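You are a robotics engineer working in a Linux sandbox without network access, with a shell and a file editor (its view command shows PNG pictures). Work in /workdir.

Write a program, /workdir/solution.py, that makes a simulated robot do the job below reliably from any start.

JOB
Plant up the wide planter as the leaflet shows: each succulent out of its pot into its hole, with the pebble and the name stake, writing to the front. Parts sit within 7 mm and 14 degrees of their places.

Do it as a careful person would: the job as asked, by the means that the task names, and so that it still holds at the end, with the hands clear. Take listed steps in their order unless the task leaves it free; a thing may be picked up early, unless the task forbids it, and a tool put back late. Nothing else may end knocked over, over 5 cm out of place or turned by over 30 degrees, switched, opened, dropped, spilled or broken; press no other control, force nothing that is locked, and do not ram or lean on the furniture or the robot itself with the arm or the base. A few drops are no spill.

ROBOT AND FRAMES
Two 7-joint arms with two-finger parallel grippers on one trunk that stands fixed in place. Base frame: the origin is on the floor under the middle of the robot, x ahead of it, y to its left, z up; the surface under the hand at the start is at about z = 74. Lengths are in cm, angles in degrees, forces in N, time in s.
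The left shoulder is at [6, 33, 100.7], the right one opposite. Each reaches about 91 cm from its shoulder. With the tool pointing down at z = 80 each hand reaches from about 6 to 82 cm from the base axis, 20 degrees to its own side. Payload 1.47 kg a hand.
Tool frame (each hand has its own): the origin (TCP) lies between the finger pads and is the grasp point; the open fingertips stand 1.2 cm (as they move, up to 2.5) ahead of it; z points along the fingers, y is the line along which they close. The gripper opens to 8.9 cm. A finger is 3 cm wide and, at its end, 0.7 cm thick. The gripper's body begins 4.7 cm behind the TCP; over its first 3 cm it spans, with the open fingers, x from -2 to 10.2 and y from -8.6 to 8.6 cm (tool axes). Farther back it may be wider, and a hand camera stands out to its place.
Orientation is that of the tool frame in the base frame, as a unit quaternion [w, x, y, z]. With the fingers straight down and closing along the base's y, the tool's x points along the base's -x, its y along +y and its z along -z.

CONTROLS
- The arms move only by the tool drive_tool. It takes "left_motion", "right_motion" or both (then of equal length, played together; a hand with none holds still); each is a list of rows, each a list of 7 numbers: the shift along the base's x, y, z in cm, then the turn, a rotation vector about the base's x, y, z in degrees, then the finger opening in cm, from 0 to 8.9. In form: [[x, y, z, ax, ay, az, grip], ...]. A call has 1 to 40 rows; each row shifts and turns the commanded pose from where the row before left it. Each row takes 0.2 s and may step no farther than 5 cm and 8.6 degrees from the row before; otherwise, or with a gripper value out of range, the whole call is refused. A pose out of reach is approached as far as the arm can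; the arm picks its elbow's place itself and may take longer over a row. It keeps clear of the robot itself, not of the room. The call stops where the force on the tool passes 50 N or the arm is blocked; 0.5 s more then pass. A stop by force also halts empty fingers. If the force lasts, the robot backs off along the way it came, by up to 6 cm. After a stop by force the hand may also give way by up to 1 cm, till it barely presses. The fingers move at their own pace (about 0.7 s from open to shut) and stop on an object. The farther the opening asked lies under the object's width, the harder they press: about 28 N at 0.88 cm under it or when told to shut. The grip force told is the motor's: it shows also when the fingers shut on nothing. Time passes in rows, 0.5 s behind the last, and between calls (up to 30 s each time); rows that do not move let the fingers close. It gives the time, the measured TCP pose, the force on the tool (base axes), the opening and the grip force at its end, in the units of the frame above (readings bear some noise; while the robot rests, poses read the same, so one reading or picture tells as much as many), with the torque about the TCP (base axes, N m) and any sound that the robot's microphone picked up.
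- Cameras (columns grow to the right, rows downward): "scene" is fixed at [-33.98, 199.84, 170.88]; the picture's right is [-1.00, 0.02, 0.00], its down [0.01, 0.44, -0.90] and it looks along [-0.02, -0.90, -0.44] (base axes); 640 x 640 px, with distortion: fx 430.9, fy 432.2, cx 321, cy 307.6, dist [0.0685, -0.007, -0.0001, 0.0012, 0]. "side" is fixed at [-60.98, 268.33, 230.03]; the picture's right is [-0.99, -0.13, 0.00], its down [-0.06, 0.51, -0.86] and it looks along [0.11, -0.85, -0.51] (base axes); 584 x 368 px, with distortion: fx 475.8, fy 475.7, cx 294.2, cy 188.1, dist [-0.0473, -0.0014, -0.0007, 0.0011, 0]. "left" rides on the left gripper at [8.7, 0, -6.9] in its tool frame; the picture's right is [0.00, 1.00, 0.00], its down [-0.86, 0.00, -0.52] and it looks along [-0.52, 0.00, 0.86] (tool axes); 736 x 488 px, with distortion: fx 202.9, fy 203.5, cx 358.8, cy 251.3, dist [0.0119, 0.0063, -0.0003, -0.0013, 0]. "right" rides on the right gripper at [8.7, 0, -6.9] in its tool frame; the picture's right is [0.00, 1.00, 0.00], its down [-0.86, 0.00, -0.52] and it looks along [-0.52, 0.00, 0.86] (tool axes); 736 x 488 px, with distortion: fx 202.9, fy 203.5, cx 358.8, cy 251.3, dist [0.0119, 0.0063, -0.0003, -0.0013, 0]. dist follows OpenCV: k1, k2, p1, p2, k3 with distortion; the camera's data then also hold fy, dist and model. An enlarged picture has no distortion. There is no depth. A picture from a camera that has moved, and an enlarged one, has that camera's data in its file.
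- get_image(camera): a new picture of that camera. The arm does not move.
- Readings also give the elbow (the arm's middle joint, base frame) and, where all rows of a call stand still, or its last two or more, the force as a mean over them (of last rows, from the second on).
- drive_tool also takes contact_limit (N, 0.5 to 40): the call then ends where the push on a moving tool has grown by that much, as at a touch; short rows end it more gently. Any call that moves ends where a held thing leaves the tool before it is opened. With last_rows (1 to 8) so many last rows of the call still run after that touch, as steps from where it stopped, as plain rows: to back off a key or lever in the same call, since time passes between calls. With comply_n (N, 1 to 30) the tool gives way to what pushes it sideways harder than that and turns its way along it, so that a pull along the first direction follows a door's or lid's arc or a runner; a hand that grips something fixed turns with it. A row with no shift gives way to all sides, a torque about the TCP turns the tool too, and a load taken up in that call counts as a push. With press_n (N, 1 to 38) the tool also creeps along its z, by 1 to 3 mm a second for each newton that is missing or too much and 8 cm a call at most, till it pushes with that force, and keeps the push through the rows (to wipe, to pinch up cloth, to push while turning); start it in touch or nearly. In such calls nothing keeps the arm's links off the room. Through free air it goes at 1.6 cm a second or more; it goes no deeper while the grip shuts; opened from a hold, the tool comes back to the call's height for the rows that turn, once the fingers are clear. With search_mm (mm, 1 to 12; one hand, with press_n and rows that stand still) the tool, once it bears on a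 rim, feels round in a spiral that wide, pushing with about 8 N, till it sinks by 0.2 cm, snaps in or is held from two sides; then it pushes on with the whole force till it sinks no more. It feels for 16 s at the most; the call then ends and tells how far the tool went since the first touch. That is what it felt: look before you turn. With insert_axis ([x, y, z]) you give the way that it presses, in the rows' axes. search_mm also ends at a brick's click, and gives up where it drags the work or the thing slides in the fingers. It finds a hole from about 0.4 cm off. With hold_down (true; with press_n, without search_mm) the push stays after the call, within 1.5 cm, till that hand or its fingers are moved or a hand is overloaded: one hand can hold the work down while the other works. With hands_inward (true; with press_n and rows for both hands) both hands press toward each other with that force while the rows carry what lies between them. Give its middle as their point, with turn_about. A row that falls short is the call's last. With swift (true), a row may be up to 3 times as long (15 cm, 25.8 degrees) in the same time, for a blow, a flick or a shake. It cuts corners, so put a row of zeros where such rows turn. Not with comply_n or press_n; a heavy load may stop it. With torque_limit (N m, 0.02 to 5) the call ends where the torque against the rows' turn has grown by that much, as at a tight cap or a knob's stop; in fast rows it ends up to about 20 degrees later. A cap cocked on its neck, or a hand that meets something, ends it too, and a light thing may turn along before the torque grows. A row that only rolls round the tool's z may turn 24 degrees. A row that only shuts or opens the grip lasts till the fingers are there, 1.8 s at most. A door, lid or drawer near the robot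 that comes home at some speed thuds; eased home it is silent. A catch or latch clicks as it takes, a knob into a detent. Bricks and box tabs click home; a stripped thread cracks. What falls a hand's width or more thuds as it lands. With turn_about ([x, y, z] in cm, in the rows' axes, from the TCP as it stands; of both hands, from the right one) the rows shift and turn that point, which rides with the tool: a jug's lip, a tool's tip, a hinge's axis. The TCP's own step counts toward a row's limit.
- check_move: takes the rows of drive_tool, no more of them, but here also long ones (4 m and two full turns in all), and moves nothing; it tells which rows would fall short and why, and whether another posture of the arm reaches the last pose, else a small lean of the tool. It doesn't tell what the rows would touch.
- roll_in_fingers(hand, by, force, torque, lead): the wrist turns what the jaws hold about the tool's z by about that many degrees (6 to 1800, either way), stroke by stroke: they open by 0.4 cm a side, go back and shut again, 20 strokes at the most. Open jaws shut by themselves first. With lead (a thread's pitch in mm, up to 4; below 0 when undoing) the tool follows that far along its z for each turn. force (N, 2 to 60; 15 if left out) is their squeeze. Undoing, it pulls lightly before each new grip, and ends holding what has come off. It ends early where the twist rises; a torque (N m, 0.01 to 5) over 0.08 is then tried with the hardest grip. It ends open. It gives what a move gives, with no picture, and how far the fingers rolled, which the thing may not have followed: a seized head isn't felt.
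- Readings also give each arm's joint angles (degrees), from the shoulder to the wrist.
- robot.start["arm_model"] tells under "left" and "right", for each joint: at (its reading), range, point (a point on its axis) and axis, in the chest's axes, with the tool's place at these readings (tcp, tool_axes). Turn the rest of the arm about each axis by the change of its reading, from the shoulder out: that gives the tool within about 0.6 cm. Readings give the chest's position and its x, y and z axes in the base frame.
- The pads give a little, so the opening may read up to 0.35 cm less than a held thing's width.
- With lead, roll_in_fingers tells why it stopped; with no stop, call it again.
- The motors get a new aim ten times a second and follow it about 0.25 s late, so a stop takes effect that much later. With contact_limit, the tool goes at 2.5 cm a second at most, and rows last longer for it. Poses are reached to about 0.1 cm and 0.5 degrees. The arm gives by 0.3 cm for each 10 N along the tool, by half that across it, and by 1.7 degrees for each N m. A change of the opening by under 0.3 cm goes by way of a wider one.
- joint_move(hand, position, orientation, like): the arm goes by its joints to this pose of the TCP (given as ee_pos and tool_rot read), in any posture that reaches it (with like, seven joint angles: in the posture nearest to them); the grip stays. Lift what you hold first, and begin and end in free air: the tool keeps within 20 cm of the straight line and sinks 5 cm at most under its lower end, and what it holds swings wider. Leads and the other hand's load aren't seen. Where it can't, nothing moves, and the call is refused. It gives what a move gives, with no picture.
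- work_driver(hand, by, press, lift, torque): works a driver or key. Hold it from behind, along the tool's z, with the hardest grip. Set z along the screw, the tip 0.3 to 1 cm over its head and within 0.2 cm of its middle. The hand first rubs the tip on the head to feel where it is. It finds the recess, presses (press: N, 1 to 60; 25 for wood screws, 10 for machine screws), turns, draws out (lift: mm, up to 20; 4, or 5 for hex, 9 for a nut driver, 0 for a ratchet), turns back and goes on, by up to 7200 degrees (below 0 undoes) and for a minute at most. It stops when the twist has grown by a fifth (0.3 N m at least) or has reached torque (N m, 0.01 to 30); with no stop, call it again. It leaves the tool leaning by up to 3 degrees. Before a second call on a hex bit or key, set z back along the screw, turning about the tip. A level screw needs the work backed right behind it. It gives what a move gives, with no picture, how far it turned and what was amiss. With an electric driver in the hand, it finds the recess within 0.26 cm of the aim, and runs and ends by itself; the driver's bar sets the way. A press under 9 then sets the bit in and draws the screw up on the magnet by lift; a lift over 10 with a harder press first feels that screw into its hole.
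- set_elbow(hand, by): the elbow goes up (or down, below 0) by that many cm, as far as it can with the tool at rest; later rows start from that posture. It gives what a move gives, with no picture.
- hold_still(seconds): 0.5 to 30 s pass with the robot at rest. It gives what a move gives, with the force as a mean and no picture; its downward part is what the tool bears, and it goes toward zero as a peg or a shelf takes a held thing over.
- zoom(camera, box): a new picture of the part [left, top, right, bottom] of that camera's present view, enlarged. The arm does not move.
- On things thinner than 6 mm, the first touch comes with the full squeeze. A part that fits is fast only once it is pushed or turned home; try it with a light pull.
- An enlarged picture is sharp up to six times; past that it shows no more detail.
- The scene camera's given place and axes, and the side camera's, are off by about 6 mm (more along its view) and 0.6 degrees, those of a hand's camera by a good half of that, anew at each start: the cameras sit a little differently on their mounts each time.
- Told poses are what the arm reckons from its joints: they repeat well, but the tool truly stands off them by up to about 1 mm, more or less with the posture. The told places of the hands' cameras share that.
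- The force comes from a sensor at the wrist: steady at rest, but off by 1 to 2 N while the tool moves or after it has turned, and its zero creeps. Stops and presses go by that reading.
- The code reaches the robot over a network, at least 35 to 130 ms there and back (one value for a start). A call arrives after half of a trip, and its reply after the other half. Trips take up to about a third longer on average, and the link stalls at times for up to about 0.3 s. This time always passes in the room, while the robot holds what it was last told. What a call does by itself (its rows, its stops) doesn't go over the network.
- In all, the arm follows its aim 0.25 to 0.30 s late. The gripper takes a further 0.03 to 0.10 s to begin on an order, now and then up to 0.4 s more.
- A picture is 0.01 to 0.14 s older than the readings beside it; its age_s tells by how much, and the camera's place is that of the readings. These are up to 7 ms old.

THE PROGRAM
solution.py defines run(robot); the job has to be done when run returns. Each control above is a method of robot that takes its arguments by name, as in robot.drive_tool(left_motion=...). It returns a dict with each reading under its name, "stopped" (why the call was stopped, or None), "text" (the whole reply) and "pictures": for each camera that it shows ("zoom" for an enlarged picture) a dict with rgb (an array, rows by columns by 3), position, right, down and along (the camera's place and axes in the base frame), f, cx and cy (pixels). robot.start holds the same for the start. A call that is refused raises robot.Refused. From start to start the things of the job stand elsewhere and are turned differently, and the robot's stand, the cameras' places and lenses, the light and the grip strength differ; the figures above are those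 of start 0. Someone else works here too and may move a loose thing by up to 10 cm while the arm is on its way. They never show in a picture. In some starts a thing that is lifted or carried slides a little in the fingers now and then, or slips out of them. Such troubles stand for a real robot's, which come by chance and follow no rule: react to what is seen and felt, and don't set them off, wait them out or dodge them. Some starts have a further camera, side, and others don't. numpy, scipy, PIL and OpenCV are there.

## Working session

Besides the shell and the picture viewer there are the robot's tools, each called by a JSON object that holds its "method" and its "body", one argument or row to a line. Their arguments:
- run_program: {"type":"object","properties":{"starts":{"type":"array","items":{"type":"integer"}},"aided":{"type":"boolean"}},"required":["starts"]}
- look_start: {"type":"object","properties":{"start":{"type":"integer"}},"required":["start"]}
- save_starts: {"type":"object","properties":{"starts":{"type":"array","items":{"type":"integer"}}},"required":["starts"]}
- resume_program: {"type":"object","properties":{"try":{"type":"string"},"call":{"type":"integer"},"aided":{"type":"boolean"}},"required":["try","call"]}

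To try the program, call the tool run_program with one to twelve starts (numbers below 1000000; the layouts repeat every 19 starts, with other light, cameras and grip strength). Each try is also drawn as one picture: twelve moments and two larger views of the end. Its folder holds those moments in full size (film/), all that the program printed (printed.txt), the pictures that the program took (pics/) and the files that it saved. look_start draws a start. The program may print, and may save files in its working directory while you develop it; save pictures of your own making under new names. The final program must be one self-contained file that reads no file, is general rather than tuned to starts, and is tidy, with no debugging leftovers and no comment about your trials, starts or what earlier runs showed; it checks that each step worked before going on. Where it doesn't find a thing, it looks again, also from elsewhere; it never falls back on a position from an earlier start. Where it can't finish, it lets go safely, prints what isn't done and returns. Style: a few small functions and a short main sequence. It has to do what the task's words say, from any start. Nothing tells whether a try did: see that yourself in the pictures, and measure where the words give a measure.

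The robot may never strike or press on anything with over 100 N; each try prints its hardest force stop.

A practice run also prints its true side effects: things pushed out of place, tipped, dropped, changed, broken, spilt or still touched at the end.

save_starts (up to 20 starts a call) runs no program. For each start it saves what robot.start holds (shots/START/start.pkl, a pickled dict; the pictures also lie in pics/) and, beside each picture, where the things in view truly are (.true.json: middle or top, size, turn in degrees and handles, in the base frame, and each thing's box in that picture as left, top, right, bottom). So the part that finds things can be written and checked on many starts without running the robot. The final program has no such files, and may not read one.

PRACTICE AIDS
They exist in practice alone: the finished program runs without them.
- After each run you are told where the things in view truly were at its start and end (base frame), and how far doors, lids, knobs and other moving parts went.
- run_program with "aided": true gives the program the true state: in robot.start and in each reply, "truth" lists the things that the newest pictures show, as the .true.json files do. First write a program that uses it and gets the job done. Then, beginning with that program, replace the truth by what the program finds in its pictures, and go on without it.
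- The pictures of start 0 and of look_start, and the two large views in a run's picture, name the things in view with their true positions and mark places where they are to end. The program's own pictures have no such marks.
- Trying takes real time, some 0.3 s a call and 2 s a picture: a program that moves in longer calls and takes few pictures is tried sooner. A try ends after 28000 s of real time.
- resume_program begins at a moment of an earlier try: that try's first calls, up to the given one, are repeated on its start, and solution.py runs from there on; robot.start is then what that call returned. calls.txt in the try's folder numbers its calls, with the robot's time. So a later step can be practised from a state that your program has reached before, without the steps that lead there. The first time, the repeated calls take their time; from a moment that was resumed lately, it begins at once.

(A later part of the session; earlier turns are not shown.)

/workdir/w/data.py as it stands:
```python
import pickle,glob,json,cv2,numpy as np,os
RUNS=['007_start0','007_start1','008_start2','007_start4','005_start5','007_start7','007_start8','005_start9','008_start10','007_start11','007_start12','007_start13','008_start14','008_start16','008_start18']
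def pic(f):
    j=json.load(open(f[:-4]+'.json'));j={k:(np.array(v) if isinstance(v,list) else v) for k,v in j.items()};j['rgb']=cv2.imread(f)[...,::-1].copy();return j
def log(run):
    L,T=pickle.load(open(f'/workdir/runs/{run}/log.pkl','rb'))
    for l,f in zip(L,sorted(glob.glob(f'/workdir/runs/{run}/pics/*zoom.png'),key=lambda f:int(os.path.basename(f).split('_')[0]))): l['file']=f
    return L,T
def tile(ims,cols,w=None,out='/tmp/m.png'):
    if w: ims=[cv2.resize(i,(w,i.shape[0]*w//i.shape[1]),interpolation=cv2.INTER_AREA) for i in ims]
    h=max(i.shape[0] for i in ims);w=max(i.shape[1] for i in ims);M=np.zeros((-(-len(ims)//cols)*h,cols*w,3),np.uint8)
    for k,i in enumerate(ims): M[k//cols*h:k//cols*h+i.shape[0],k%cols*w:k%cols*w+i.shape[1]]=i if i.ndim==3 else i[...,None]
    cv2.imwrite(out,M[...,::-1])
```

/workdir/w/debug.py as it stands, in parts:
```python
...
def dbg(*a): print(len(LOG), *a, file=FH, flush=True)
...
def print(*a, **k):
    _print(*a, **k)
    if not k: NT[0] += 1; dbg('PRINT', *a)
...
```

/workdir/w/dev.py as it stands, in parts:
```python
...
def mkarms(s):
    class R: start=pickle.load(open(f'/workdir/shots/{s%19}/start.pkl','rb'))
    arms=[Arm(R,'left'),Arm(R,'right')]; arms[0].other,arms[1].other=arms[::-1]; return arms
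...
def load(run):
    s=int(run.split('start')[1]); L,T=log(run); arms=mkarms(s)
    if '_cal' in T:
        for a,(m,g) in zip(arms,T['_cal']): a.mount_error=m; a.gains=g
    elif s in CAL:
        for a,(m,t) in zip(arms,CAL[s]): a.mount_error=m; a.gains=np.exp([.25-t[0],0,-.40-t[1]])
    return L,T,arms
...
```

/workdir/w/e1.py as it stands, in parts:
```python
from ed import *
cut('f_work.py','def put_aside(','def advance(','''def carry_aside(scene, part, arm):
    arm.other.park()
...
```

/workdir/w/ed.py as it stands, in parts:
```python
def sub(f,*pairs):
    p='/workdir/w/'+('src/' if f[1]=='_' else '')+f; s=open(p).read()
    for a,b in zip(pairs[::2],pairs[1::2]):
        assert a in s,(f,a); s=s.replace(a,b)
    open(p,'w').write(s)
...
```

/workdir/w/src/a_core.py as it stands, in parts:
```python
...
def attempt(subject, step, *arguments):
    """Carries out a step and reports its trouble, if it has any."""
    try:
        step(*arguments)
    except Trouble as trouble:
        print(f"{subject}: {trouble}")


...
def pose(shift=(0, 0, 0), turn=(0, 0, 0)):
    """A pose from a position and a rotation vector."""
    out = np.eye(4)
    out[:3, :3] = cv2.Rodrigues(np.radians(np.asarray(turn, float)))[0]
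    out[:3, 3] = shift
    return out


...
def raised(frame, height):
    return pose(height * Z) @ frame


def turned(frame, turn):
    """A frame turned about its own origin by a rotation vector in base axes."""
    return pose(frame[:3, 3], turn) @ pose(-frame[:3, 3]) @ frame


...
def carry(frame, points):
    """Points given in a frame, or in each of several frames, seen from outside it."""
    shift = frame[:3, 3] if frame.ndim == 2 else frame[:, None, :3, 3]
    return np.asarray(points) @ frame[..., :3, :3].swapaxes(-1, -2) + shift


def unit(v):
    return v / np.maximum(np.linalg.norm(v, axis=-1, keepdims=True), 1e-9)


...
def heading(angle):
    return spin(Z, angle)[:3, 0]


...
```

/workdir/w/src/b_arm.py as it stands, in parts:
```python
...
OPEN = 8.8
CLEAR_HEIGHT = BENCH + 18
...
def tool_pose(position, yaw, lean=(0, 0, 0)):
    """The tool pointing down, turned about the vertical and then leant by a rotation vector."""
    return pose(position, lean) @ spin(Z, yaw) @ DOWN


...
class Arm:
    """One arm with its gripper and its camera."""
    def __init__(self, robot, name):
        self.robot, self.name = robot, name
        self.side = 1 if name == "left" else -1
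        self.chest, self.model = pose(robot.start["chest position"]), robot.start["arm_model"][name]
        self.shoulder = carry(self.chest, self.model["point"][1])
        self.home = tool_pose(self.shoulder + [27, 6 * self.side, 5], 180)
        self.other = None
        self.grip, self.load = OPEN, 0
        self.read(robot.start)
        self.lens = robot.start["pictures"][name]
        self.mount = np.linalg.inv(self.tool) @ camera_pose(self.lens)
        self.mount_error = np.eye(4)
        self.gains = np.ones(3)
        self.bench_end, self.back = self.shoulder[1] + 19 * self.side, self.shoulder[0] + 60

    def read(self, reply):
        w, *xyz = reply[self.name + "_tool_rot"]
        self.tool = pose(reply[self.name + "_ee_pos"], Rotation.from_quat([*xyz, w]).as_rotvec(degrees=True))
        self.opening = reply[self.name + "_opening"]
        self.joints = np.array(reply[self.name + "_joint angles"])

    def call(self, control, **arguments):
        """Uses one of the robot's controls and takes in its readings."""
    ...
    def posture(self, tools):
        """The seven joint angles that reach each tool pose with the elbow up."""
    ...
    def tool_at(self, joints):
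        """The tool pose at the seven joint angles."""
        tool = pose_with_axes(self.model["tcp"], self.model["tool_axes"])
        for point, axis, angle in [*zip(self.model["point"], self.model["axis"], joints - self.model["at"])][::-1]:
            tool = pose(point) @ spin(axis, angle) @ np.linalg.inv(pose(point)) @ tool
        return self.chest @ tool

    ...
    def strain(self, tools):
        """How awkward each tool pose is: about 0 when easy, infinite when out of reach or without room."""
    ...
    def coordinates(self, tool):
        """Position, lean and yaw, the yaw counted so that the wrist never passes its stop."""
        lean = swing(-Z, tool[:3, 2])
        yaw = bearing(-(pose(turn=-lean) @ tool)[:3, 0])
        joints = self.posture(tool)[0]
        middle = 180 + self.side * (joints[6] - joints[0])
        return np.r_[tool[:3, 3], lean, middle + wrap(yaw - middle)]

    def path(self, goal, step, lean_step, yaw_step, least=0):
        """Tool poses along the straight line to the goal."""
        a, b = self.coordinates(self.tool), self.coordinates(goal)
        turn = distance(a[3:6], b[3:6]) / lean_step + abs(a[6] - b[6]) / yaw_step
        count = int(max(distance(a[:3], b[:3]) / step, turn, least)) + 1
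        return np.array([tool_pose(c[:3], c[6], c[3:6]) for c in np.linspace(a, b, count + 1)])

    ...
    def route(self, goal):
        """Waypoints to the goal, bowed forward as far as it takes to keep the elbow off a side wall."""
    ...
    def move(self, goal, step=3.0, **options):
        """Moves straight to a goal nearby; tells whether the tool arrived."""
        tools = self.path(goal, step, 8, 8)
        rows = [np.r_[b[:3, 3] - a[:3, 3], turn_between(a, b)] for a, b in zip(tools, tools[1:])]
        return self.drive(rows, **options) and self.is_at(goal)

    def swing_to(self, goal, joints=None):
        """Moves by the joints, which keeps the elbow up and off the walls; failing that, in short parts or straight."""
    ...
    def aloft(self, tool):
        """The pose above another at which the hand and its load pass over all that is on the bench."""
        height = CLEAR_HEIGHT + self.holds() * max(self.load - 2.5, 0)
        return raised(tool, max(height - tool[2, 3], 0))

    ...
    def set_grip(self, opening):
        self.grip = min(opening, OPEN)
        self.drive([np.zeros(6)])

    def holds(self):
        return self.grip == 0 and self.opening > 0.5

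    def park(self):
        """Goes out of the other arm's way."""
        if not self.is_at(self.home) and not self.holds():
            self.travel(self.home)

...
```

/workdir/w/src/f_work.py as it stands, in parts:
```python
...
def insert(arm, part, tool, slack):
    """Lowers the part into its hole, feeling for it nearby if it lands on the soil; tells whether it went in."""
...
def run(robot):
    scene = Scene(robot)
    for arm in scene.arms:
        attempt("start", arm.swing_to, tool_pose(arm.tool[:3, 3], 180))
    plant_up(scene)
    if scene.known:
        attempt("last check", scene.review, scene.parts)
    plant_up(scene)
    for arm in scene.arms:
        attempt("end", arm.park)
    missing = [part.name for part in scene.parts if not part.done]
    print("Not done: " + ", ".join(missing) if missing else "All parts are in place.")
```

```bash
cd /workdir; ls runs | tail -12; d=$(ls -d runs/044* | head -1); ls $d; head -c 1500 $d/calls.txt; echo; cat w/dev.py | head -60; cat w/ed.py; cat w/show.sh
```

```text
042_start195
042_start197
043_start22
043_start23
044_start193
044_start194
044_start196
044_start200
044_start202
044_start203
044_start204
044_start206
calls.txt
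dbg.txt
film
film.png
log.pkl
pics
printed.txt
solution.py
1 4.3 s joint_move
2 8.6 s joint_move
3 10.2 s joint_move
4 13.1 s joint_move
5 13.2 s zoom
6 15.4 s joint_move
7 15.5 s zoom
8 18.0 s joint_move
9 18.1 s zoom
10 20.1 s joint_move
11 23.1 s joint_move
12 23.2 s zoom
13 25.6 s joint_move
14 25.7 s zoom
15 27.9 s joint_move
16 28.1 s zoom
17 32.2 s joint_move
18 34.1 s joint_move
19 34.2 s zoom
20 37.6 s joint_move
21 37.7 s zoom
22 39.2 s joint_move
23 39.4 s zoom
24 40.9 s joint_move
25 41.1 s zoom
26 43.7 s joint_move
27 45.4 s joint_move
28 48.2 s joint_move
29 48.3 s zoom
30 50.8 s joint_move
31 50.9 s zoom
32 52.2 s joint_move
33 52.4 s zoom
34 54.0 s joint_move
35 54.1 s zoom
36 64.0 s joint_move
37 65.8 s joint_move
38 66.0 s zoom
39 68.5 s joint_move
40 68.6 s zoom
41 70.0 s joint_move
42 70.1 s zoom
43 72.2 s joint_move
44 72.3 s zoom
45 81.8 s drive_tool
46 83.5 s joint_move
47 83.6 s zoom
48 87.8 s drive_tool
49 89.9 s drive_tool
50 91.5 s drive_tool
51 94.2 s drive_tool
52 97.3 s joint_move
53 98.9 s joint_move
54 100.8 s drive_tool
55 100.8 s zoom
56 104.1 s drive_tool
57 110.3 s drive_tool
58 111.4 s drive_tool
59 113.2 s drive_tool
60 115.9 s joint_move
61 116.9 s drive_tool
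62 117.0 s zoom
63 120.3 s joint_move
64 120.4 s zoom
65 123.0 s joint_move
66 124.6 s joint_move
67 128.7 s joint_move
68 128.8 s zoom
69 131.4 s joint_move
70 131.5 s zoom
71 132.9 s joint_move
72 133.0 s zoom
73 135.1 s joint_move
74 135.2 s zoom
75 142.3 s drive_tool
76 143.6 s joint_move
77 143.7 s zoom
78 147.8 s drive_tool
79 149.9 s
import glob,pickle,os,time,sys
for f in sorted(glob.glob('/workdir/w/src/*.py')): exec(compile(open(f).read(),f,'exec'))
from data import *
np.set_printoptions(precision=2,suppress=True,linewidth=160)
def mkarms(s):
    class R: start=pickle.load(open(f'/workdir/shots/{s%19}/start.pkl','rb'))
    arms=[Arm(R,'left'),Arm(R,'right')]; arms[0].other,arms[1].other=arms[::-1]; return arms
def mkview(l,arms):
    a=arms[l['arm']=='right']; a.tool=l['tool']; a.opening=l['opening']; a.other.tool=l.get('other',raised(a.other.home,100)); a.other.opening=l.get('other_opening',8.8)
    return View(pic(l['file']),a)
CAL=pickle.load(open('/workdir/w/cal.pkl','rb')) if os.path.exists('/workdir/w/cal.pkl') else {}
def load(run):
    s=int(run.split('start')[1]); L,T=log(run); arms=mkarms(s)
    if '_cal' in T:
        for a,(m,g) in zip(arms,T['_cal']): a.mount_error=m; a.gains=g
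    elif s in CAL:
        for a,(m,t) in zip(arms,CAL[s]): a.mount_error=m; a.gains=np.exp([.25-t[0],0,-.40-t[1]])
    return L,T,arms
N=['white ghost plant','coppertone sedum','purple aeonium','dwarf aloe','pink echeveria','blue chalk senecio','golden sedum']
def draw(v,solids,F,im=None,col=(0,255,255)):
    im=v.rgb.copy() if im is None else im
    for c,_ in solids: cv2.polylines(im,[cv2.convexHull((v.project(carry(F,c))*16).astype(np.int32))],True,col,1,cv2.LINE_AA,4)
    return im
def crop(v,im,P,r,out=300):
    uv=v.project(np.array(P)); k=out/2/(r*v.f/carry(v.inverse,P)[2]); return cv2.warpAffine(im,np.array([[k,0,out/2-k*uv[0]],[0,k,out/2-k*uv[1]]]),(out,out))
def classes(v,colour):
    im=np.full(v.rgb.shape,128,np.uint8)*v.clear[...,None]
    for k,c in (('wood',(200,170,90)),('red',(200,0,0)),('dark',(40,40,140)),('pale',(255,255,255)),(colour,(0,200,0))): im[v.mask(k)>0]=c
    return im
def gam(v): return (255*(v.rgb/255)**.7).astype(np.uint8)
PARTS={p.name:p for p in leaflet()}
def sub(f,*pairs):
    p='/workdir/w/'+('src/' if f[1]=='_' else '')+f; s=open(p).read()
    for a,b in zip(pairs[::2],pairs[1::2]):
        assert a in s,(f,a); s=s.replace(a,b)
    open(p,'w').write(s)
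def cut(f,a,b,new):
    p='/workdir/w/'+('src/' if f[1]=='_' else '')+f; s=open(p).read(); i=s.index(a); j=s.index(b,i) if b else len(s); open(p,'w').write(s[:i]+new+s[j:])
cd /workdir; for d in runs/$1*; do echo $d; cat $d/dbg.txt | grep -v "^[0-9]* *stop drive_tool 3 .*touch\| rim \| elbow\| real " | sed -e 's/  */ /g; s/\[ /[/g; s/ \]/]/g; s/np.float64//g; s/like //g; s/\.\([] ]\)/\1/g; s/\([ [-]\)0\./\1./g; s/^[0-9]* \(gr\|go\|ins\|sl\|wr\|se\)/+\1/; s/^ cover/+cov/; s/\(insert [A-Za-z]* \[[^]]*\]\).*/\1/; s/insert True.*/in/; s/seated \(.\).* True/ok:\1/; s/ None$//' | cut -c1-150 | tr '\n' '~' | sed 's/~+/ /g' | tr '~' '\n'; done
```

```bash
cd /workdir; python - <<'E'
import pickle,glob,json
for s in list(range(20))+[32,38,51,62,202]:
    try: d=pickle.load(open(f'shots/{s}/start.pkl','rb'))
    except Exception as e: print(s,e); continue
    py=None
    for f in glob.glob(f'shots/{s}/**/*.true.json',recursive=True):
        t=json.load(open(f)); t=t if isinstance(t,list) else t.get('things',t)
        for x in t:
            if x['name']=='wide planter': py=x['centre']
    print(s,d['left_ee_pos'],d['right_ee_pos'],'wall',py and round(py[1]-64,1),'elbowR',d['right_elbow'][1], 'rollR',d['right_joint angles'][6])
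E
```

```text
0 [39.1, 3.05, 107.31] [46.26, -44.29, 100.92] wall -70.5 elbowR -25.29 rollR 150.6
1 [42.17, 19.04, 102.4] [42.71, -17.79, 106.52] wall -60.5 elbowR -43.5 rollR -139.3
2 [43.78, 14.96, 101.74] [41.19, -21.08, 106.71] wall -60.5 elbowR -46.51 rollR -139.0
3 [35.12, 60.61, 111.22] [41.28, -20.95, 108.54] wall None elbowR -42.31 rollR -147.1
4 [37.56, 57.68, 108.14] [56.4, -27.81, 100.35] wall -65.5 elbowR -47.01 rollR -146.8
5 [42.05, 19.39, 105.0] [42.21, -18.94, 107.73] wall -55.5 elbowR -39.72 rollR -148.8
6 [34.09, 61.53, 109.9] [41.65, -20.22, 104.3] wall None elbowR -41.71 rollR -147.2
7 [35.92, 15.73, 108.97] [43.0, -17.08, 106.24] wall -60.5 elbowR -42.79 rollR -139.4
8 [43.67, 15.37, 102.71] [42.96, -27.94, 111.22] wall -70.5 elbowR -51.31 rollR -138.8
9 [50.14, 9.38, 101.17] [21.26, -58.11, 106.86] wall -75.5 elbowR -20.69 rollR 117.6
10 [50.04, 5.03, 102.76] [43.9, -37.53, 107.74] wall -70.5 elbowR -22.39 rollR 155.8
11 [38.05, 57.06, 109.14] [41.43, -20.49, 108.23] wall -70.5 elbowR -45.81 rollR -139.5
12 [44.92, 11.01, 102.64] [24.3, -55.96, 109.74] wall -65.5 elbowR -22.6 rollR 127.2
13 [34.99, 17.7, 110.39] [48.13, -11.79, 104.88] wall -55.5 elbowR -31.01 rollR -153.3
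14 [45.52, 8.36, 103.08] [23.38, -56.68, 108.67] wall -70.5 elbowR -22.1 rollR 124.9
15 [34.83, 60.73, 106.9] [37.42, -11.63, 110.5] wall None elbowR -38.61 rollR -139.2
16 [37.56, 10.86, 109.05] [42.31, -18.77, 106.26] wall -60.5 elbowR -44.5 rollR -139.0
17 [41.9, 19.65, 106.56] [46.01, -23.78, 100.47] wall -60.5 elbowR -47.5 rollR -140.8
18 [38.27, 8.07, 109.53] [38.18, -26.18, 108.84] wall -70.5 elbowR -50.59 rollR -139.2
19 [38.57, 6.83, 107.37] [37.41, -27.23, 110.02] wall -70.5 elbowR -51.21 rollR -139.4
32 [55.1, 33.39, 101.65] [36.29, -14.73, 108.21] wall -55.5 elbowR -41.39 rollR -139.3
38 [45.57, 8.28, 102.96] [35.22, -30.01, 110.07] wall -70.5 elbowR -54.2 rollR -137.4
51 [40.69, 22.15, 103.95] [44.63, -12.24, 103.6] wall -55.5 elbowR -33.3 rollR -149.9
62 [40.71, 22.03, 102.88] [43.07, -16.89, 102.62] wall -55.5 elbowR -42.29 rollR -140.0
202 [48.55, 62.28, 100.9] [24.32, -55.92, 106.22] wall None elbowR -23.18 rollR 130.0
```

```bash
cd /workdir/w; cat > t1.py <<'E'
from dev import *
arms=mkarms(0); rng=np.random.default_rng(0)
out=[]
for k in range(1500):
    a=arms[k%2]; a.grip=0; a.opening=4.5; a.bench_end=70*a.side if a.side>0 else -rng.choice([54,59,64,69])
    px=rng.choice([59.5,64.5,69.5]); py=a.bench_end+62.5 if a.side<0 else rng.uniform(-11,8)
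    p0=np.array([px+rng.uniform(-14,12),py+a.side*29,94]); p1=np.array([px+rng.uniform(-7,7),py+rng.uniform(-7,7),94])
    t0=tool_pose(p0,rng.uniform(0,360)); t1=tool_pose(p1,rng.uniform(0,360))
    if not (a.strain([t0,t1]*1 if False else np.array([t0,t1]))<1).all(): continue
    a.tool=t0; a.joints=a.posture(t0)[0]
    W=[t0]+a.route(t1); J=a.posture(W)
    P=np.array([a.tool_at(q) for j0,j1 in zip(J,J[1:]) for q in np.linspace(j0,j1,9)])
    foot=carry(P,[[0,0,7.6]])[:,0]
    d=unit(p1-p0); off=foot-foot[0]; lat=np.abs(np.cross(d,off)[:,2]).max()
    out.append([(foot[:,2]-foot[0,2]).min(),(foot[:,2]-foot[0,2]).max(),lat,len(W)])
out=np.array(out); print(len(out)); print(np.percentile(out,[0,1,10,50,90,99,100],axis=0))
E
python t1.py; cd /workdir; grep -h -A4 "insert False" runs/04[0-4]*/dbg.txt | grep "slid\|insert False" | cut -c1-110 | head -70
```

```text
481
[[-0.03  0.    0.27  3.  ]
 [-0.02  0.01  0.31  3.  ]
 [-0.01  0.03  0.4   3.  ]
 [ 0.    0.18  0.67  3.  ]
 [ 0.    0.57  1.12  3.  ]
 [ 0.    0.86  1.43  3.  ]
 [ 0.    1.08  1.7   3.  ]]
36   insert False [ 0.06 -0.08  4.91]
39   slid [-0.4   0.31  0.35] [-2. -3.  5.] 4.76
59   insert False [ 0.15 -0.04  4.86]
62   slid [ 0.38 -0.37  0.06] [0. 3. 3.] 4.92
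36   insert False [-0.02 -0.03  4.89]
66   insert False [-0.04 -0.02  1.08]
44   insert False [0.13 0.01 4.92]
47   slid [-0.5  -0.35 -0.07] [ 2. -2. -4.] 4.35
41   insert False [-0.08 -0.01  5.  ]
44   slid [ 0.36 -0.12  0.26] [-0.  1. 88.] 4.38
53   insert False [-0.06  0.03  4.88]
59   insert False [ 0.05 -0.04  4.93]
62   slid [-0.53  0.17  0.2 ] [ 0. -4. -1.] 3.92
52   insert False [-0.    0.1   4.98]
55   slid [-0.19  0.02  0.04] [ 2.  1. -4.] 4.24
86   insert False [-0.06 -0.02  4.86]
89   slid [ 0.32  0.44 -0.21] [ 2. -0. -0.] 4.52
36   insert False [ 0.03 -0.1   4.96]
39   slid [-0.23  0.08  0.09] [-0. -1. -1.] 4.31
58   insert False [-0.12  0.05  4.89]
61   slid [ 0.08 -0.41  0.19] [-5.  0. -1.] 4.16
44   insert False [-0.1   0.02  4.86]
47   slid [-0.52  0.    0.08] [ 3.  2. -1.] 4.52
80   insert False [-0.11  0.03  1.31]
81   insert False [0.02 0.04 1.37]
82   insert False [-0.1   0.02  1.36]
83   insert False [-0.04 -0.03  1.34]
44   insert False [-0.07 -0.02  5.05]
47   slid [-0.23  0.47  0.02] [-3. -0.  1.] 4.4
66   insert False [-0.03 -0.    4.87]
69   slid [ 0.24 -0.01  0.28] [-6. -5.  2.] 4.56
175   insert False [-0.02  0.02  5.16]
178   slid [0.24 0.28 0.27] [-6. -2.  9.] 4.72
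64   insert False [ 0.01 -0.1   4.88]
67   slid [-0.03 -0.63 -0.12] [ -6. -11.  11.] 4.08
135   insert False [ 0.12 -0.05  5.  ]
138   slid [ 0.04 -0.17  0.06] [ 1.  0. 11.] 4.75
35   insert False [ 0.   -0.06  4.86]
38   slid [-0.1  -0.49 -0.06] [-2.  4. 38.] 4.96
81   insert False [-0.08 -0.07  4.9 ]
84   slid [ 0.1   0.1  -0.32] [ 2.  3. 16.] 4.29
```

```bash
cd /workdir; grep -h -B1 "insert False" runs/04[0-4]*/dbg.txt | grep stop | cut -c1-70 | head -30; cat w/src/a_core.py w/src/b_arm.py w/src/c_view.py > solution.py; cat >> solution.py <<'E'
def run(robot):
    np.set_printoptions(precision=3, suppress=True)
    for n in ('left', 'right'):
        if n not in robot.start.setdefault('pictures', {}): robot.start['pictures'][n] = robot.get_image(camera=n)['pictures'][n]
    l, r = Arm(robot, 'left'), Arm(robot, 'right'); l.other, r.other = r, l
    a = min((l, r), key=lambda a: a.opening); a.grip = 0
    top = a.tool.copy(); print(a.name, a.coordinates(top))
    def wr():
        q = a.call(robot.hold_still, seconds=0.5); return np.r_[q[a.name + '_force'], q[a.name + '_moment']]
    for d in [(0, 0)] + [r * heading(k)[:2] for r in (0.35, 0.7) for k in (0, 90, 180, 270)] + [0.9 * heading(k)[:2] for k in (45, 135, 225, 315)] + [(0, 0)]:
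        t = pose([*d, 0]) @ top
        a.move(t); w0 = wr()
        a.move(raised(t, -2.5), 0.2, contact_limit=3); w1 = wr()
        print(np.round(d, 2), 'dz %.2f' % (a.tool[2, 3] - top[2, 3]), w1 - w0, a.opening)
        a.move(t, 1)
E
```

```text
36     stop drive_tool 3 [52.05, 4.95, 84.55] d): touch 
59     stop drive_tool 3 [51.79, 12.26, 84.5] d): touch 
36     stop drive_tool 3 [51.98, 12.28, 87.93] : touch 
66     stop drive_tool 3 [48.78, 8.36, 83.86] : touch 
44     stop drive_tool 3 [59.17, -6.51, 84.35] ): touch 
41     stop drive_tool 3 [59.44, -3.92, 85.35] ): touch 
53     stop drive_tool 3 [59.49, 3.31, 87.72] : touch 
59     stop drive_tool 3 [58.35, 3.28, 84.2] ): touch 
52     stop drive_tool 3 [59.36, 10.85, 84.91] d): touch 
86     stop drive_tool 3 [64.39, -1.59, 87.82] ): touch 
36     stop drive_tool 3 [64.12, -8.91, 85.7] ): touch 
58     stop drive_tool 3 [69.23, 8.38, 87.93] : touch 
44     stop drive_tool 3 [59.61, -6.48, 87.95] : touch 
80     stop drive_tool 3 [49.15, -6.58, 84.02] ): touch 
81     stop drive_tool 3 [49.08, -6.61, 84.04] ): touch 
82     stop drive_tool 3 [49.12, -6.6, 84.04] ): touch 
83     stop drive_tool 3 [49.07, -6.56, 84.04] ): touch 
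44     stop drive_tool 3 [69.37, -1.25, 85.32] ): touch 
66     stop drive_tool 3 [69.52, 6.78, 88.09] : touch 
175     stop drive_tool 3 [61.87, -5.01, 88.33] : touch 
64     stop drive_tool 3 [59.45, 8.66, 87.78] : touch 
135     stop drive_tool 3 [51.85, 12.22, 85.73] d): touch 
35     stop drive_tool 3 [70.15, 0.51, 87.72] ): touch 
81     stop drive_tool 3 [63.55, 11.04, 87.54] : touch 
```

{"method": "resume_program", "body": {
  "try": "044_start193",
  "call": 56
}}

```text
start 193: the program ran to its end; ended at 196 s after 72 calls; force stops 0; side effects: bowl black is still touched; picture: runs/046_start193/film.png
truly, at the start (base frame, cm): white ghost plant middle [64.5, 41.4, 79.4], turned -94.0 degrees; coppertone sedum middle [70.8, 27.7, 78.2], turned 47.0 degrees; purple aeonium middle [45.1, 38.7, 78.2], turned -23.0 degrees; dwarf aloe middle [54.9, 32.8, 79.8], turned -94.0 degrees; pink echeveria middle [45.5, -26.5, 78.2], turned -127.0 degrees; blue chalk senecio middle [60.9, -36.3, 78.5], turned 134.0 degrees; golden sedum middle [50.0, -35.4, 78.2], turned -144.0 degrees; name stake middle [55.9, -30.2, 79.7], turned -89.0 degrees; river pebble middle [55.5, -23.7, 76.0], turned -89.0 degrees; golden sedum nursery pot middle [55.3, -15.2, 77.8], turned -89.0 degrees; three-pot board middle [59.9, -22.1, 75.7], turned -89.0 degrees; pink echeveria nursery pot middle [64.3, -15.0, 77.8], turned -89.0 degrees; blue chalk senecio nursery pot middle [64.5, -24.0, 77.8], turned -89.0 degrees; dwarf aloe nursery pot middle [54.9, 32.8, 77.8], turned -94.0 degrees; wide planter middle [59.5, 8.5, 77.9], turned -90.0 degrees; coppertone sedum nursery pot middle [63.9, 32.2, 77.8], turned -94.0 degrees
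truly, at the end (base frame, cm): white ghost plant middle [64.5, 41.4, 79.4], turned -94.0 degrees; coppertone sedum middle [70.8, 27.7, 78.2], turned 47.0 degrees; purple aeonium middle [65.8, 4.8, 85.6], turned -3.0 degrees; dwarf aloe middle [54.9, 32.8, 79.8], turned -94.0 degrees; pink echeveria middle [45.5, -26.5, 78.2], turned -127.0 degrees; blue chalk senecio middle [60.9, -36.3, 78.5], turned 134.0 degrees; golden sedum middle [50.0, -35.4, 78.2], turned -144.0 degrees; name stake middle [55.9, -30.2, 79.7], turned -89.0 degrees; river pebble middle [55.5, -23.7, 76.0], turned -89.0 degrees; wide planter middle [59.5, 8.5, 77.9], turned -90.0 degrees; planting leaflet middle [86.8, 2.0, 87.3], turned -90.0 degrees; pink echeveria nursery pot middle [64.3, -15.0, 77.8], turned -89.0 degrees; golden sedum nursery pot middle [55.3, -15.2, 77.8], turned -89.0 degrees; coppertone sedum nursery pot middle [63.9, 32.2, 77.8], turned -94.0 degrees; blue chalk senecio nursery pot middle [64.5, -24.0, 77.8], turned -89.0 degrees; three-pot board middle [59.9, -22.1, 75.7], turned -89.0 degrees
left [ 66.2     4.96   88.75   -7.341  -7.509   0.    134.902]
[0 0] dz -2.47 [-0.3  -0.8   0.3   0.12 -0.03  0.02] 4.83
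[0.35 0.  ] dz -2.45 [ 0.3   0.6  -0.8  -0.08  0.09 -0.03] 4.83
[0.   0.35] dz -2.49 [-0.2  -0.1  -0.2   0.01 -0.02  0.03] 4.83
[-0.35  0.  ] dz -2.52 [-0.1  -0.3   0.6   0.07 -0.02  0.  ] 4.83
[-0.   -0.35] dz -0.79 [ 0.1   1.    1.1  -0.1   0.01  0.  ] 4.83
[0.7 0. ] dz -0.76 [-0.4  -0.4   0.8   0.03 -0.08  0.  ] 4.83
[0.  0.7] dz -0.79 [ 0.    0.4   0.4  -0.06 -0.02 -0.01] 4.83
[-0.7  0. ] dz -0.84 [ 0.1   0.    0.3  -0.03  0.01 -0.01] 4.83
[-0.  -0.7] dz -0.74 [ 0.5   0.3   1.4  -0.03  0.05 -0.01] 4.83
[0.64 0.64] dz -0.85 [0.3  0.   0.3  0.   0.02 0.  ] 4.83
[-0.64  0.64] dz -0.83 [-0.3  -0.4   0.7   0.03 -0.02  0.01] 4.83
[-0.64 -0.64] dz -0.76 [-0.5  -0.5   1.5   0.09 -0.08  0.04] 4.83
[ 0.64 -0.64] dz -0.75 [-0.4  -0.5   0.6   0.03 -0.06  0.  ] 4.83
[0 0] dz -2.45 [-0.3   0.3   0.4  -0.06 -0.03 -0.02] 4.83
```

```bash
cd /workdir; python - <<'E'
import glob,re
for f in sorted(glob.glob('runs/0[2-4]*/dbg.txt')):
    L=open(f).read().split('\n')
    for i,l in enumerate(L):
        m=re.search(r'insert True \[([^]]*)\]',l)
        if m and float(m.group(1).split()[2])>0.45:
            nx=next((x for x in L[i+1:] if 'seated' in x),'')
            print(f[5:18],m.group(1),nx[:80])
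E
```

```text
042_start195/ -0.12 -0.03  0.56 51   seated dwarf  True [ 0.25 -0.01  0.24] [0.76] None
043_start22/d -0.01  0.03  1.03 95   seated name s True [-0.22 -0.27  0.  ] [0.96 0.89] [77.6, 87.2]
044_start203/ 0.07 0.06 1.46 70   seated dwarf  True [-0.08  0.1   0.39] [0.77] None
```

```bash
cd /workdir; cat w/src/a_core.py w/src/b_arm.py w/src/c_view.py > solution.py; cat >> solution.py <<'E'
def run(robot):
    np.set_printoptions(precision=3, suppress=True)
    for n in ('left', 'right'):
        if n not in robot.start.setdefault('pictures', {}): robot.start['pictures'][n] = robot.get_image(camera=n)['pictures'][n]
    l, r = Arm(robot, 'left'), Arm(robot, 'right'); l.other, r.other = r, l
    a = min((l, r), key=lambda a: a.opening); a.grip = 0
    top = a.tool.copy(); seat = raised(top, -4.9)
    for d, turn in [((0, 0), (0, 0, 0)), ((0.38, 0), (0, 0, 0)), ((0, 0.45), (0, 0, 0)), ((-0.35, 0.35), (0, 0, 0)), ((0, 0.1), (0, 0, 12)), ((0, 0.1), (0, 0, -12)), ((0, 0.1), (0, 0, 20)), ((0, 0.1), (0, 0, 32)), ((0.8, 0.1), (0, 6, 0)), ((1.3, 0.1), (0, 10, 0))]:
        t = pose([*d, 0]) @ turned(seat, turn)
        a.move(raised(t, 4.9))
        a.move(raised(t, -0.6), 0.2, contact_limit=3)
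        dz = a.tool[2, 3] - seat[2, 3]
        a.set_grip(a.opening + 0.9)
        robot.hold_still(seconds=1)
        T = {x['name']: x for x in robot.get_image(camera=a.name)['truth']}
        p = T['purple aeonium']
        print(d, turn, 'dz %.2f' % dz, p['centre'], p['yaw'], p['tilt'], T['wide planter']['centre'])
        a.move(raised(seat, max(0, p['centre'][2] - 80.4))); a.set_grip(0); a.move(top, 1)
E
```

```text
(no output)
```

{"method": "resume_program", "body": {
  "try": "044_start193",
  "call": 56,
  "aided": true
}}

```text
start 193: the program ran to its end; ended at 226 s after 82 calls; force stops 0; side effects: none; picture: runs/047_start193/film.png
truly, at the start (base frame, cm): white ghost plant middle [64.5, 41.4, 79.4], turned -94.0 degrees; coppertone sedum middle [70.8, 27.7, 78.2], turned 47.0 degrees; purple aeonium middle [45.1, 38.7, 78.2], turned -23.0 degrees; dwarf aloe middle [54.9, 32.8, 79.8], turned -94.0 degrees; pink echeveria middle [45.5, -26.5, 78.2], turned -127.0 degrees; blue chalk senecio middle [60.9, -36.3, 78.5], turned 134.0 degrees; golden sedum middle [50.0, -35.4, 78.2], turned -144.0 degrees; name stake middle [55.9, -30.2, 79.7], turned -89.0 degrees; river pebble middle [55.5, -23.7, 76.0], turned -89.0 degrees; golden sedum nursery pot middle [55.3, -15.2, 77.8], turned -89.0 degrees; three-pot board middle [59.9, -22.1, 75.7], turned -89.0 degrees; pink echeveria nursery pot middle [64.3, -15.0, 77.8], turned -89.0 degrees; blue chalk senecio nursery pot middle [64.5, -24.0, 77.8], turned -89.0 degrees; dwarf aloe nursery pot middle [54.9, 32.8, 77.8], turned -94.0 degrees; wide planter middle [59.5, 8.5, 77.9], turned -90.0 degrees; coppertone sedum nursery pot middle [63.9, 32.2, 77.8], turned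 -94.0 degrees
truly, at the end (base frame, cm): white ghost plant middle [64.5, 41.4, 79.4], turned -94.0 degrees; coppertone sedum middle [70.8, 27.7, 78.2], turned 47.0 degrees; purple aeonium middle [63.1, 6.7, 82.6], turned 58.0 degrees; dwarf aloe middle [54.9, 32.8, 79.8], turned -94.0 degrees; pink echeveria middle [45.5, -26.5, 78.2], turned -127.0 degrees; blue chalk senecio middle [60.9, -36.3, 78.5], turned 134.0 degrees; golden sedum middle [50.0, -35.4, 78.2], turned -144.0 degrees; name stake middle [55.9, -30.2, 79.7], turned -89.0 degrees; river pebble middle [55.5, -23.7, 76.0], turned -89.0 degrees; wide planter middle [59.5, 8.5, 77.9], turned -90.0 degrees; planting leaflet middle [86.8, 2.0, 87.3], turned -90.0 degrees; pink echeveria nursery pot middle [64.3, -15.0, 77.8], turned -89.0 degrees; golden sedum nursery pot middle [55.3, -15.2, 77.8], turned -89.0 degrees; coppertone sedum nursery pot middle [63.9, 32.2, 77.8], turned -94.0 degrees; three-pot board middle [59.9, -22.1, 75.7], turned -89.0 degrees; blue chalk senecio nursery pot middle [64.5, -24.0, 77.8], turned -89.0 degrees
(0, 0) (0, 0, 0) dz -0.28 [65.9, 4.8, 80.4] -3.0 0 [59.5, 8.5, 77.9]
(0.38, 0) (0, 0, 0) dz 0.56 [66.1, 4.8, 80.4] 0.0 0 [59.5, 8.5, 77.9]
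(0, 0.45) (0, 0, 0) dz 0.03 [66.0, 5.1, 80.4] 0.0 0 [59.5, 8.5, 77.9]
(-0.35, 0.35) (0, 0, 0) dz 1.51 [65.8, 4.9, 80.4] 0.0 0 [59.5, 8.5, 77.9]
(0, 0.1) (0, 0, 12) dz 1.14 [65.7, 4.8, 80.4] 0.0 0 [59.5, 8.5, 77.9]
(0, 0.1) (0, 0, -12) dz 0.61 [65.9, 5.0, 80.4] 1.0 0 [59.5, 8.5, 77.9]
(0, 0.1) (0, 0, 20) dz 2.73 [65.8, 4.9, 83.1] 21.0 0 [59.5, 8.5, 77.9]
(0, 0.1) (0, 0, 32) dz 4.51 [65.8, 4.6, 84.6] 52.0 5 [59.5, 8.5, 77.9]
(0.8, 0.1) (0, 6, 0) dz 3.69 [64.5, 5.7, 83.0] 55.0 53 [59.5, 8.5, 77.9]
(1.3, 0.1) (0, 10, 0) dz 2.99 [63.6, 6.2, 82.7] 57.0 79 [59.5, 8.5, 77.9]
```

```bash
cd /workdir; grep -n "RIVER\|PRINT\|rim 0.[0-4]\|survey" runs/044_start203/dbg.txt | cut -c1-150; grep -h "rim " runs/04*/dbg.txt | awk '{print $NF}' | sort -n | head -12 | tr '\n' ' '; echo; grep -c "not at" runs/04[0-4]*/dbg.txt | tr '\n' ' '; grep -h "not at" runs/04[0-4]*/dbg.txt | sed 's/.*\(NAME\|RIVER\|PURP\|BLUE\|WHITE\|DWARF\|GOLD\|COPP\|PINK\)/\1/' | cut -c1-50 | paste - - -
```

```text
1:6 survey ends [np.float64(73.5), np.float64(-53.0)] [array([1.05, 1.  , 0.98]), array([0.96, 1.  , 1.02])]
9:20 PRINT purple aeonium: the planter has moved
12:26 survey ends [np.float64(73.5), np.float64(-53.0)] [array([1.05, 1.  , 0.97]), array([0.96, 1.  , 1.02])]
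73:  like -0.0  like 2.1  like 2.1  like 2.094 RIVER  [76.5  38.93 75.76] tilt 81 1.8
74:94 PRINT river pebble: it is out of reach
75:  like 1.0  like 0.8  like 0.0  like 1.0  like 1.198 RIVER  [84.47 42.98 83.53] tilt 119 1.8
76:98 PRINT river pebble: it is out of reach
77:  like -0.0  like 0.0  like -0.0  like -0.0102 RIVER  not at [84.47 42.98 83.53] 1.8
78:108 survey ends [np.float64(73.5), np.float64(-53.0)] [array([1.04, 1.  , 0.99]), array([0.97, 1.  , 1.01])]
79:  like 1.9  like 1.9  like 1.9112 RIVER  [ 52.98 -24.47  76.07] tilt 0 1.8
82:113 PRINT river pebble: the fingers did not get hold of it
83:  like 2.2  like 2.2  like 2.2117 RIVER  [ 58.93 -24.78  76.06] tilt 0 1.8
129:150 PRINT All parts are in place.
0.42 0.56 0.57 0.62 0.65 0.66 0.68 0.69 0.70 0.70 0.71 0.71 
runs/040_start146/dbg.txt:0 runs/041_start146/dbg.txt:1 runs/042_start190/dbg.txt:3 runs/042_start192/dbg.txt:0 runs/042_start195/dbg.txt:0 runs/042_start197/dbg.txt:0 runs/043_start22/dbg.txt:3 runs/043_start23/dbg.txt:16 runs/044_start193/dbg.txt:2 runs/044_start194/dbg.txt:2 runs/044_start196/dbg.txt:5 runs/044_start200/dbg.txt:2 runs/044_start202/dbg.txt:6 runs/044_start203/dbg.txt:2 runs/044_start204/dbg.txt:2 runs/044_start206/dbg.txt:2 PINK E not at [37.5   7.59 79.  ] 1.8	NAME S not at [63.5 24.5 84. ] 1.8	NAME S not at [93.5 18.  76. ] 1.8
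NAME S not at [91.  19.5 78. ] 1.8	DWARF  not at [58.73 12.35 79.  ] 1.05	RIVER  not at [ 55.6  -23.63  79.  ] 1.8
PINK E not at [48.34 -9.96 79.  ] 1.8	PURPLE not at [68.43 -1.23 79.  ] 1.8	BLUE C not at [41.02  6.03 79.  ] 1.8
NAME S not at [ 63.43 -31.31  79.  ] 1.8	NAME S not at [ 66.5 -32.   82. ] 1.8	NAME S not at [ 66.44 -40.74  87.81] 1.8
NAME S not at [ 66.5 -31.5  82. ] 1.8	NAME S not at [ 25.5 -11.   80. ] 1.8	NAME S not at [ 59.5 -33.5  76. ] 1.8
NAME S not at [51.  2. 80.] 1.8	NAME S not at [87. -7. 80.] 1.8	NAME S not at [84.5 -8.  82. ] 1.8
NAME S not at [71. 49. 77.] 1.8	NAME S not at [81.  15.5 77. ] 1.8	NAME S not at [27. 32. 84.] 1.8
RIVER  not at [71. 49. 77.] 1.8	RIVER  not at [ 59.95 -33.17  79.  ] 1.8	NAME S not at [65.  42.5 82. ] 1.8
RIVER  not at [65.  42.5 82. ] 1.8	NAME S not at [68. 30. 84.] 1.8	RIVER  not at [68. 30. 84.] 1.8
PURPLE not at [90.5  7.5 83. ] 1.05	NAME S not at [71.5 39.5 84. ] 1.8	NAME S not at [74. 41. 82.] 1.8
RIVER  not at [71.5 39.5 84. ] 1.8	RIVER  not at [74. 41. 82.] 1.8	NAME S not at [64. 25. 84.] 1.8
RIVER  not at [64. 25. 84.] 1.8	GOLDEN not at [69.27  6.74 79.  ] 1.8	GOLDEN not at [86.5 -9.5 81. ] 1.8
GOLDEN not at [69.27  6.74 79.  ] 1.8	GOLDEN not at [ 91.5 -16.5  77. ] 1.8	GOLDEN not at [69.27  6.74 79.  ] 1.8
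GOLDEN not at [93. -8. 76.] 1.05	NAME S not at [63.5 40.  84. ] 1.8	RIVER  not at [84.47 42.98 83.53] 1.8
NAME S not at [72.5 25.5 84. ] 1.8	RIVER  not at [72.5 25.5 84. ] 1.8	PURPLE not at [50.65 21.04 79.  ] 1.8
GOLDEN not at [64.62 11.65 79.  ] 1.8		
```

```bash
cd /workdir/w; cat rp.py | head -50; cat data.py
```

```text
# replay the planner on a logged run: rp(run, index after the four views)
from dev import *
def rp(run,i):
    L,T,arms=load(run); s=Scene.__new__(Scene); s.arms=arms; s.planter=T['_planter']; s.parts=leaflet(); c=s.planter[:3,3]
    s.on_bench=(GROUND[...,0]>29)&(abs(GROUND[...,1]-c[1])<61); s.filled=np.ones(SPACE.shape[:3],bool)
    s.carve([mkview(l,arms) for l in L[:14]]); p=next(p for p in s.parts if p.name==L[i-1]['part']); vs=[mkview(l,arms) for l in L[i-4:i]]
    for q in s.parts[:s.parts.index(p)]: q.done=True
    s.carve(vs); assert s.identify(p,vs,s.patches(p,vs,distance(GROUND[...,:2],L[i-1]['F'][:2,3])<9)[:3])
    for a in arms: a.bench_end=a.side*max(52,a.side*c[1]+61); a.tool=a.home; a.back=c[0]+20
    return s,p
if __name__=='__main__':
    s,p=rp(sys.argv[1],int(sys.argv[2]))
    print([np.isnan([c for _,c in destinations(s,p,a)]).sum() for a in s.arms],[s.free_spot(p,a) for a in s.arms])
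    a,g,t=choose_grasp(s,p,[]); print(a.name,a.coordinates(t))
import pickle,glob,json,cv2,numpy as np,os
RUNS=['007_start0','007_start1','008_start2','007_start4','005_start5','007_start7','007_start8','005_start9','008_start10','007_start11','007_start12','007_start13','008_start14','008_start16','008_start18']
def pic(f):
    j=json.load(open(f[:-4]+'.json'));j={k:(np.array(v) if isinstance(v,list) else v) for k,v in j.items()};j['rgb']=cv2.imread(f)[...,::-1].copy();return j
def log(run):
    L,T=pickle.load(open(f'/workdir/runs/{run}/log.pkl','rb'))
    for l,f in zip(L,sorted(glob.glob(f'/workdir/runs/{run}/pics/*zoom.png'),key=lambda f:int(os.path.basename(f).split('_')[0]))): l['file']=f
    return L,T
def tile(ims,cols,w=None,out='/tmp/m.png'):
    if w: ims=[cv2.resize(i,(w,i.shape[0]*w//i.shape[1]),interpolation=cv2.INTER_AREA) for i in ims]
    h=max(i.shape[0] for i in ims);w=max(i.shape[1] for i in ims);M=np.zeros((-(-len(ims)//cols)*h,cols*w,3),np.uint8)
    for k,i in enumerate(ims): M[k//cols*h:k//cols*h+i.shape[0],k%cols*w:k%cols*w+i.shape[1]]=i if i.ndim==3 else i[...,None]
    cv2.imwrite(out,M[...,::-1])
```

```bash
cd /workdir/w; cp -r src src_bak_044; python - <<'E'
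from ed import *
sub('b_arm.py',
'''        self.grip, self.load = OPEN, 0
''','''        self.grip, self.carrying_height = OPEN, CLEAR_HEIGHT
''',
'''        """The pose above another at which the hand and its load pass over all that is on the bench."""
        height = CLEAR_HEIGHT + self.holds() * max(self.load - 2.5, 0)
''','''        """The pose above another at which the hand and its load pass over what is on the bench."""
        height = max(CLEAR_HEIGHT, self.holds() * self.carrying_height)
''',
'''    def park(self):
''','''    def get_ready(self):
        """Comes in from the bench's end, where a wall may be, and turns the camera to the far side."""
        far_out = self.side * (self.tool[1, 3] - self.home[1, 3])
        if far_out > 1:
            self.move(pose(-self.side * min(far_out, 8) * Y) @ self.tool)
        self.swing_to(tool_pose(self.tool[:3, 3], 180))

    def park(self):
''')
sub('f_work.py',
'''        attempt("start", arm.swing_to, tool_pose(arm.tool[:3, 3], 180))
''','''        attempt("start", arm.get_ready)
''')
E
python - <<'E'
import sys; sys.path.insert(0,'/workdir/w')
from dev import *
print(carry(tool_pose([0,0,0],180),[8.7,0,-6.9]))
E
```

```text
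[ 8.7 -0.   6.9]
```

```bash
cd /workdir/w; diff -r src_bak_044 src; ls ../runs | tail -3
```

```text
diff -r src_bak_044/b_arm.py src/b_arm.py
67c67
<         self.grip, self.load = OPEN, 0
---
>         self.grip, self.carrying_height = OPEN, CLEAR_HEIGHT
199,200c199,200
<         """The pose above another at which the hand and its load pass over all that is on the bench."""
<         height = CLEAR_HEIGHT + self.holds() * max(self.load - 2.5, 0)
---
>         """The pose above another at which the hand and its load pass over what is on the bench."""
>         height = max(CLEAR_HEIGHT, self.holds() * self.carrying_height)
220a221,227
> 
>     def get_ready(self):
>         """Comes in from the bench's end, where a wall may be, and turns the camera to the far side."""
>         far_out = self.side * (self.tool[1, 3] - self.home[1, 3])
>         if far_out > 1:
>             self.move(pose(-self.side * min(far_out, 8) * Y) @ self.tool)
>         self.swing_to(tool_pose(self.tool[:3, 3], 180))
diff -r src_bak_044/f_work.py src/f_work.py
254c254
<         attempt("start", arm.swing_to, tool_pose(arm.tool[:3, 3], 180))
---
>         attempt("start", arm.get_ready)
044_start206
046_start193
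047_start193
```

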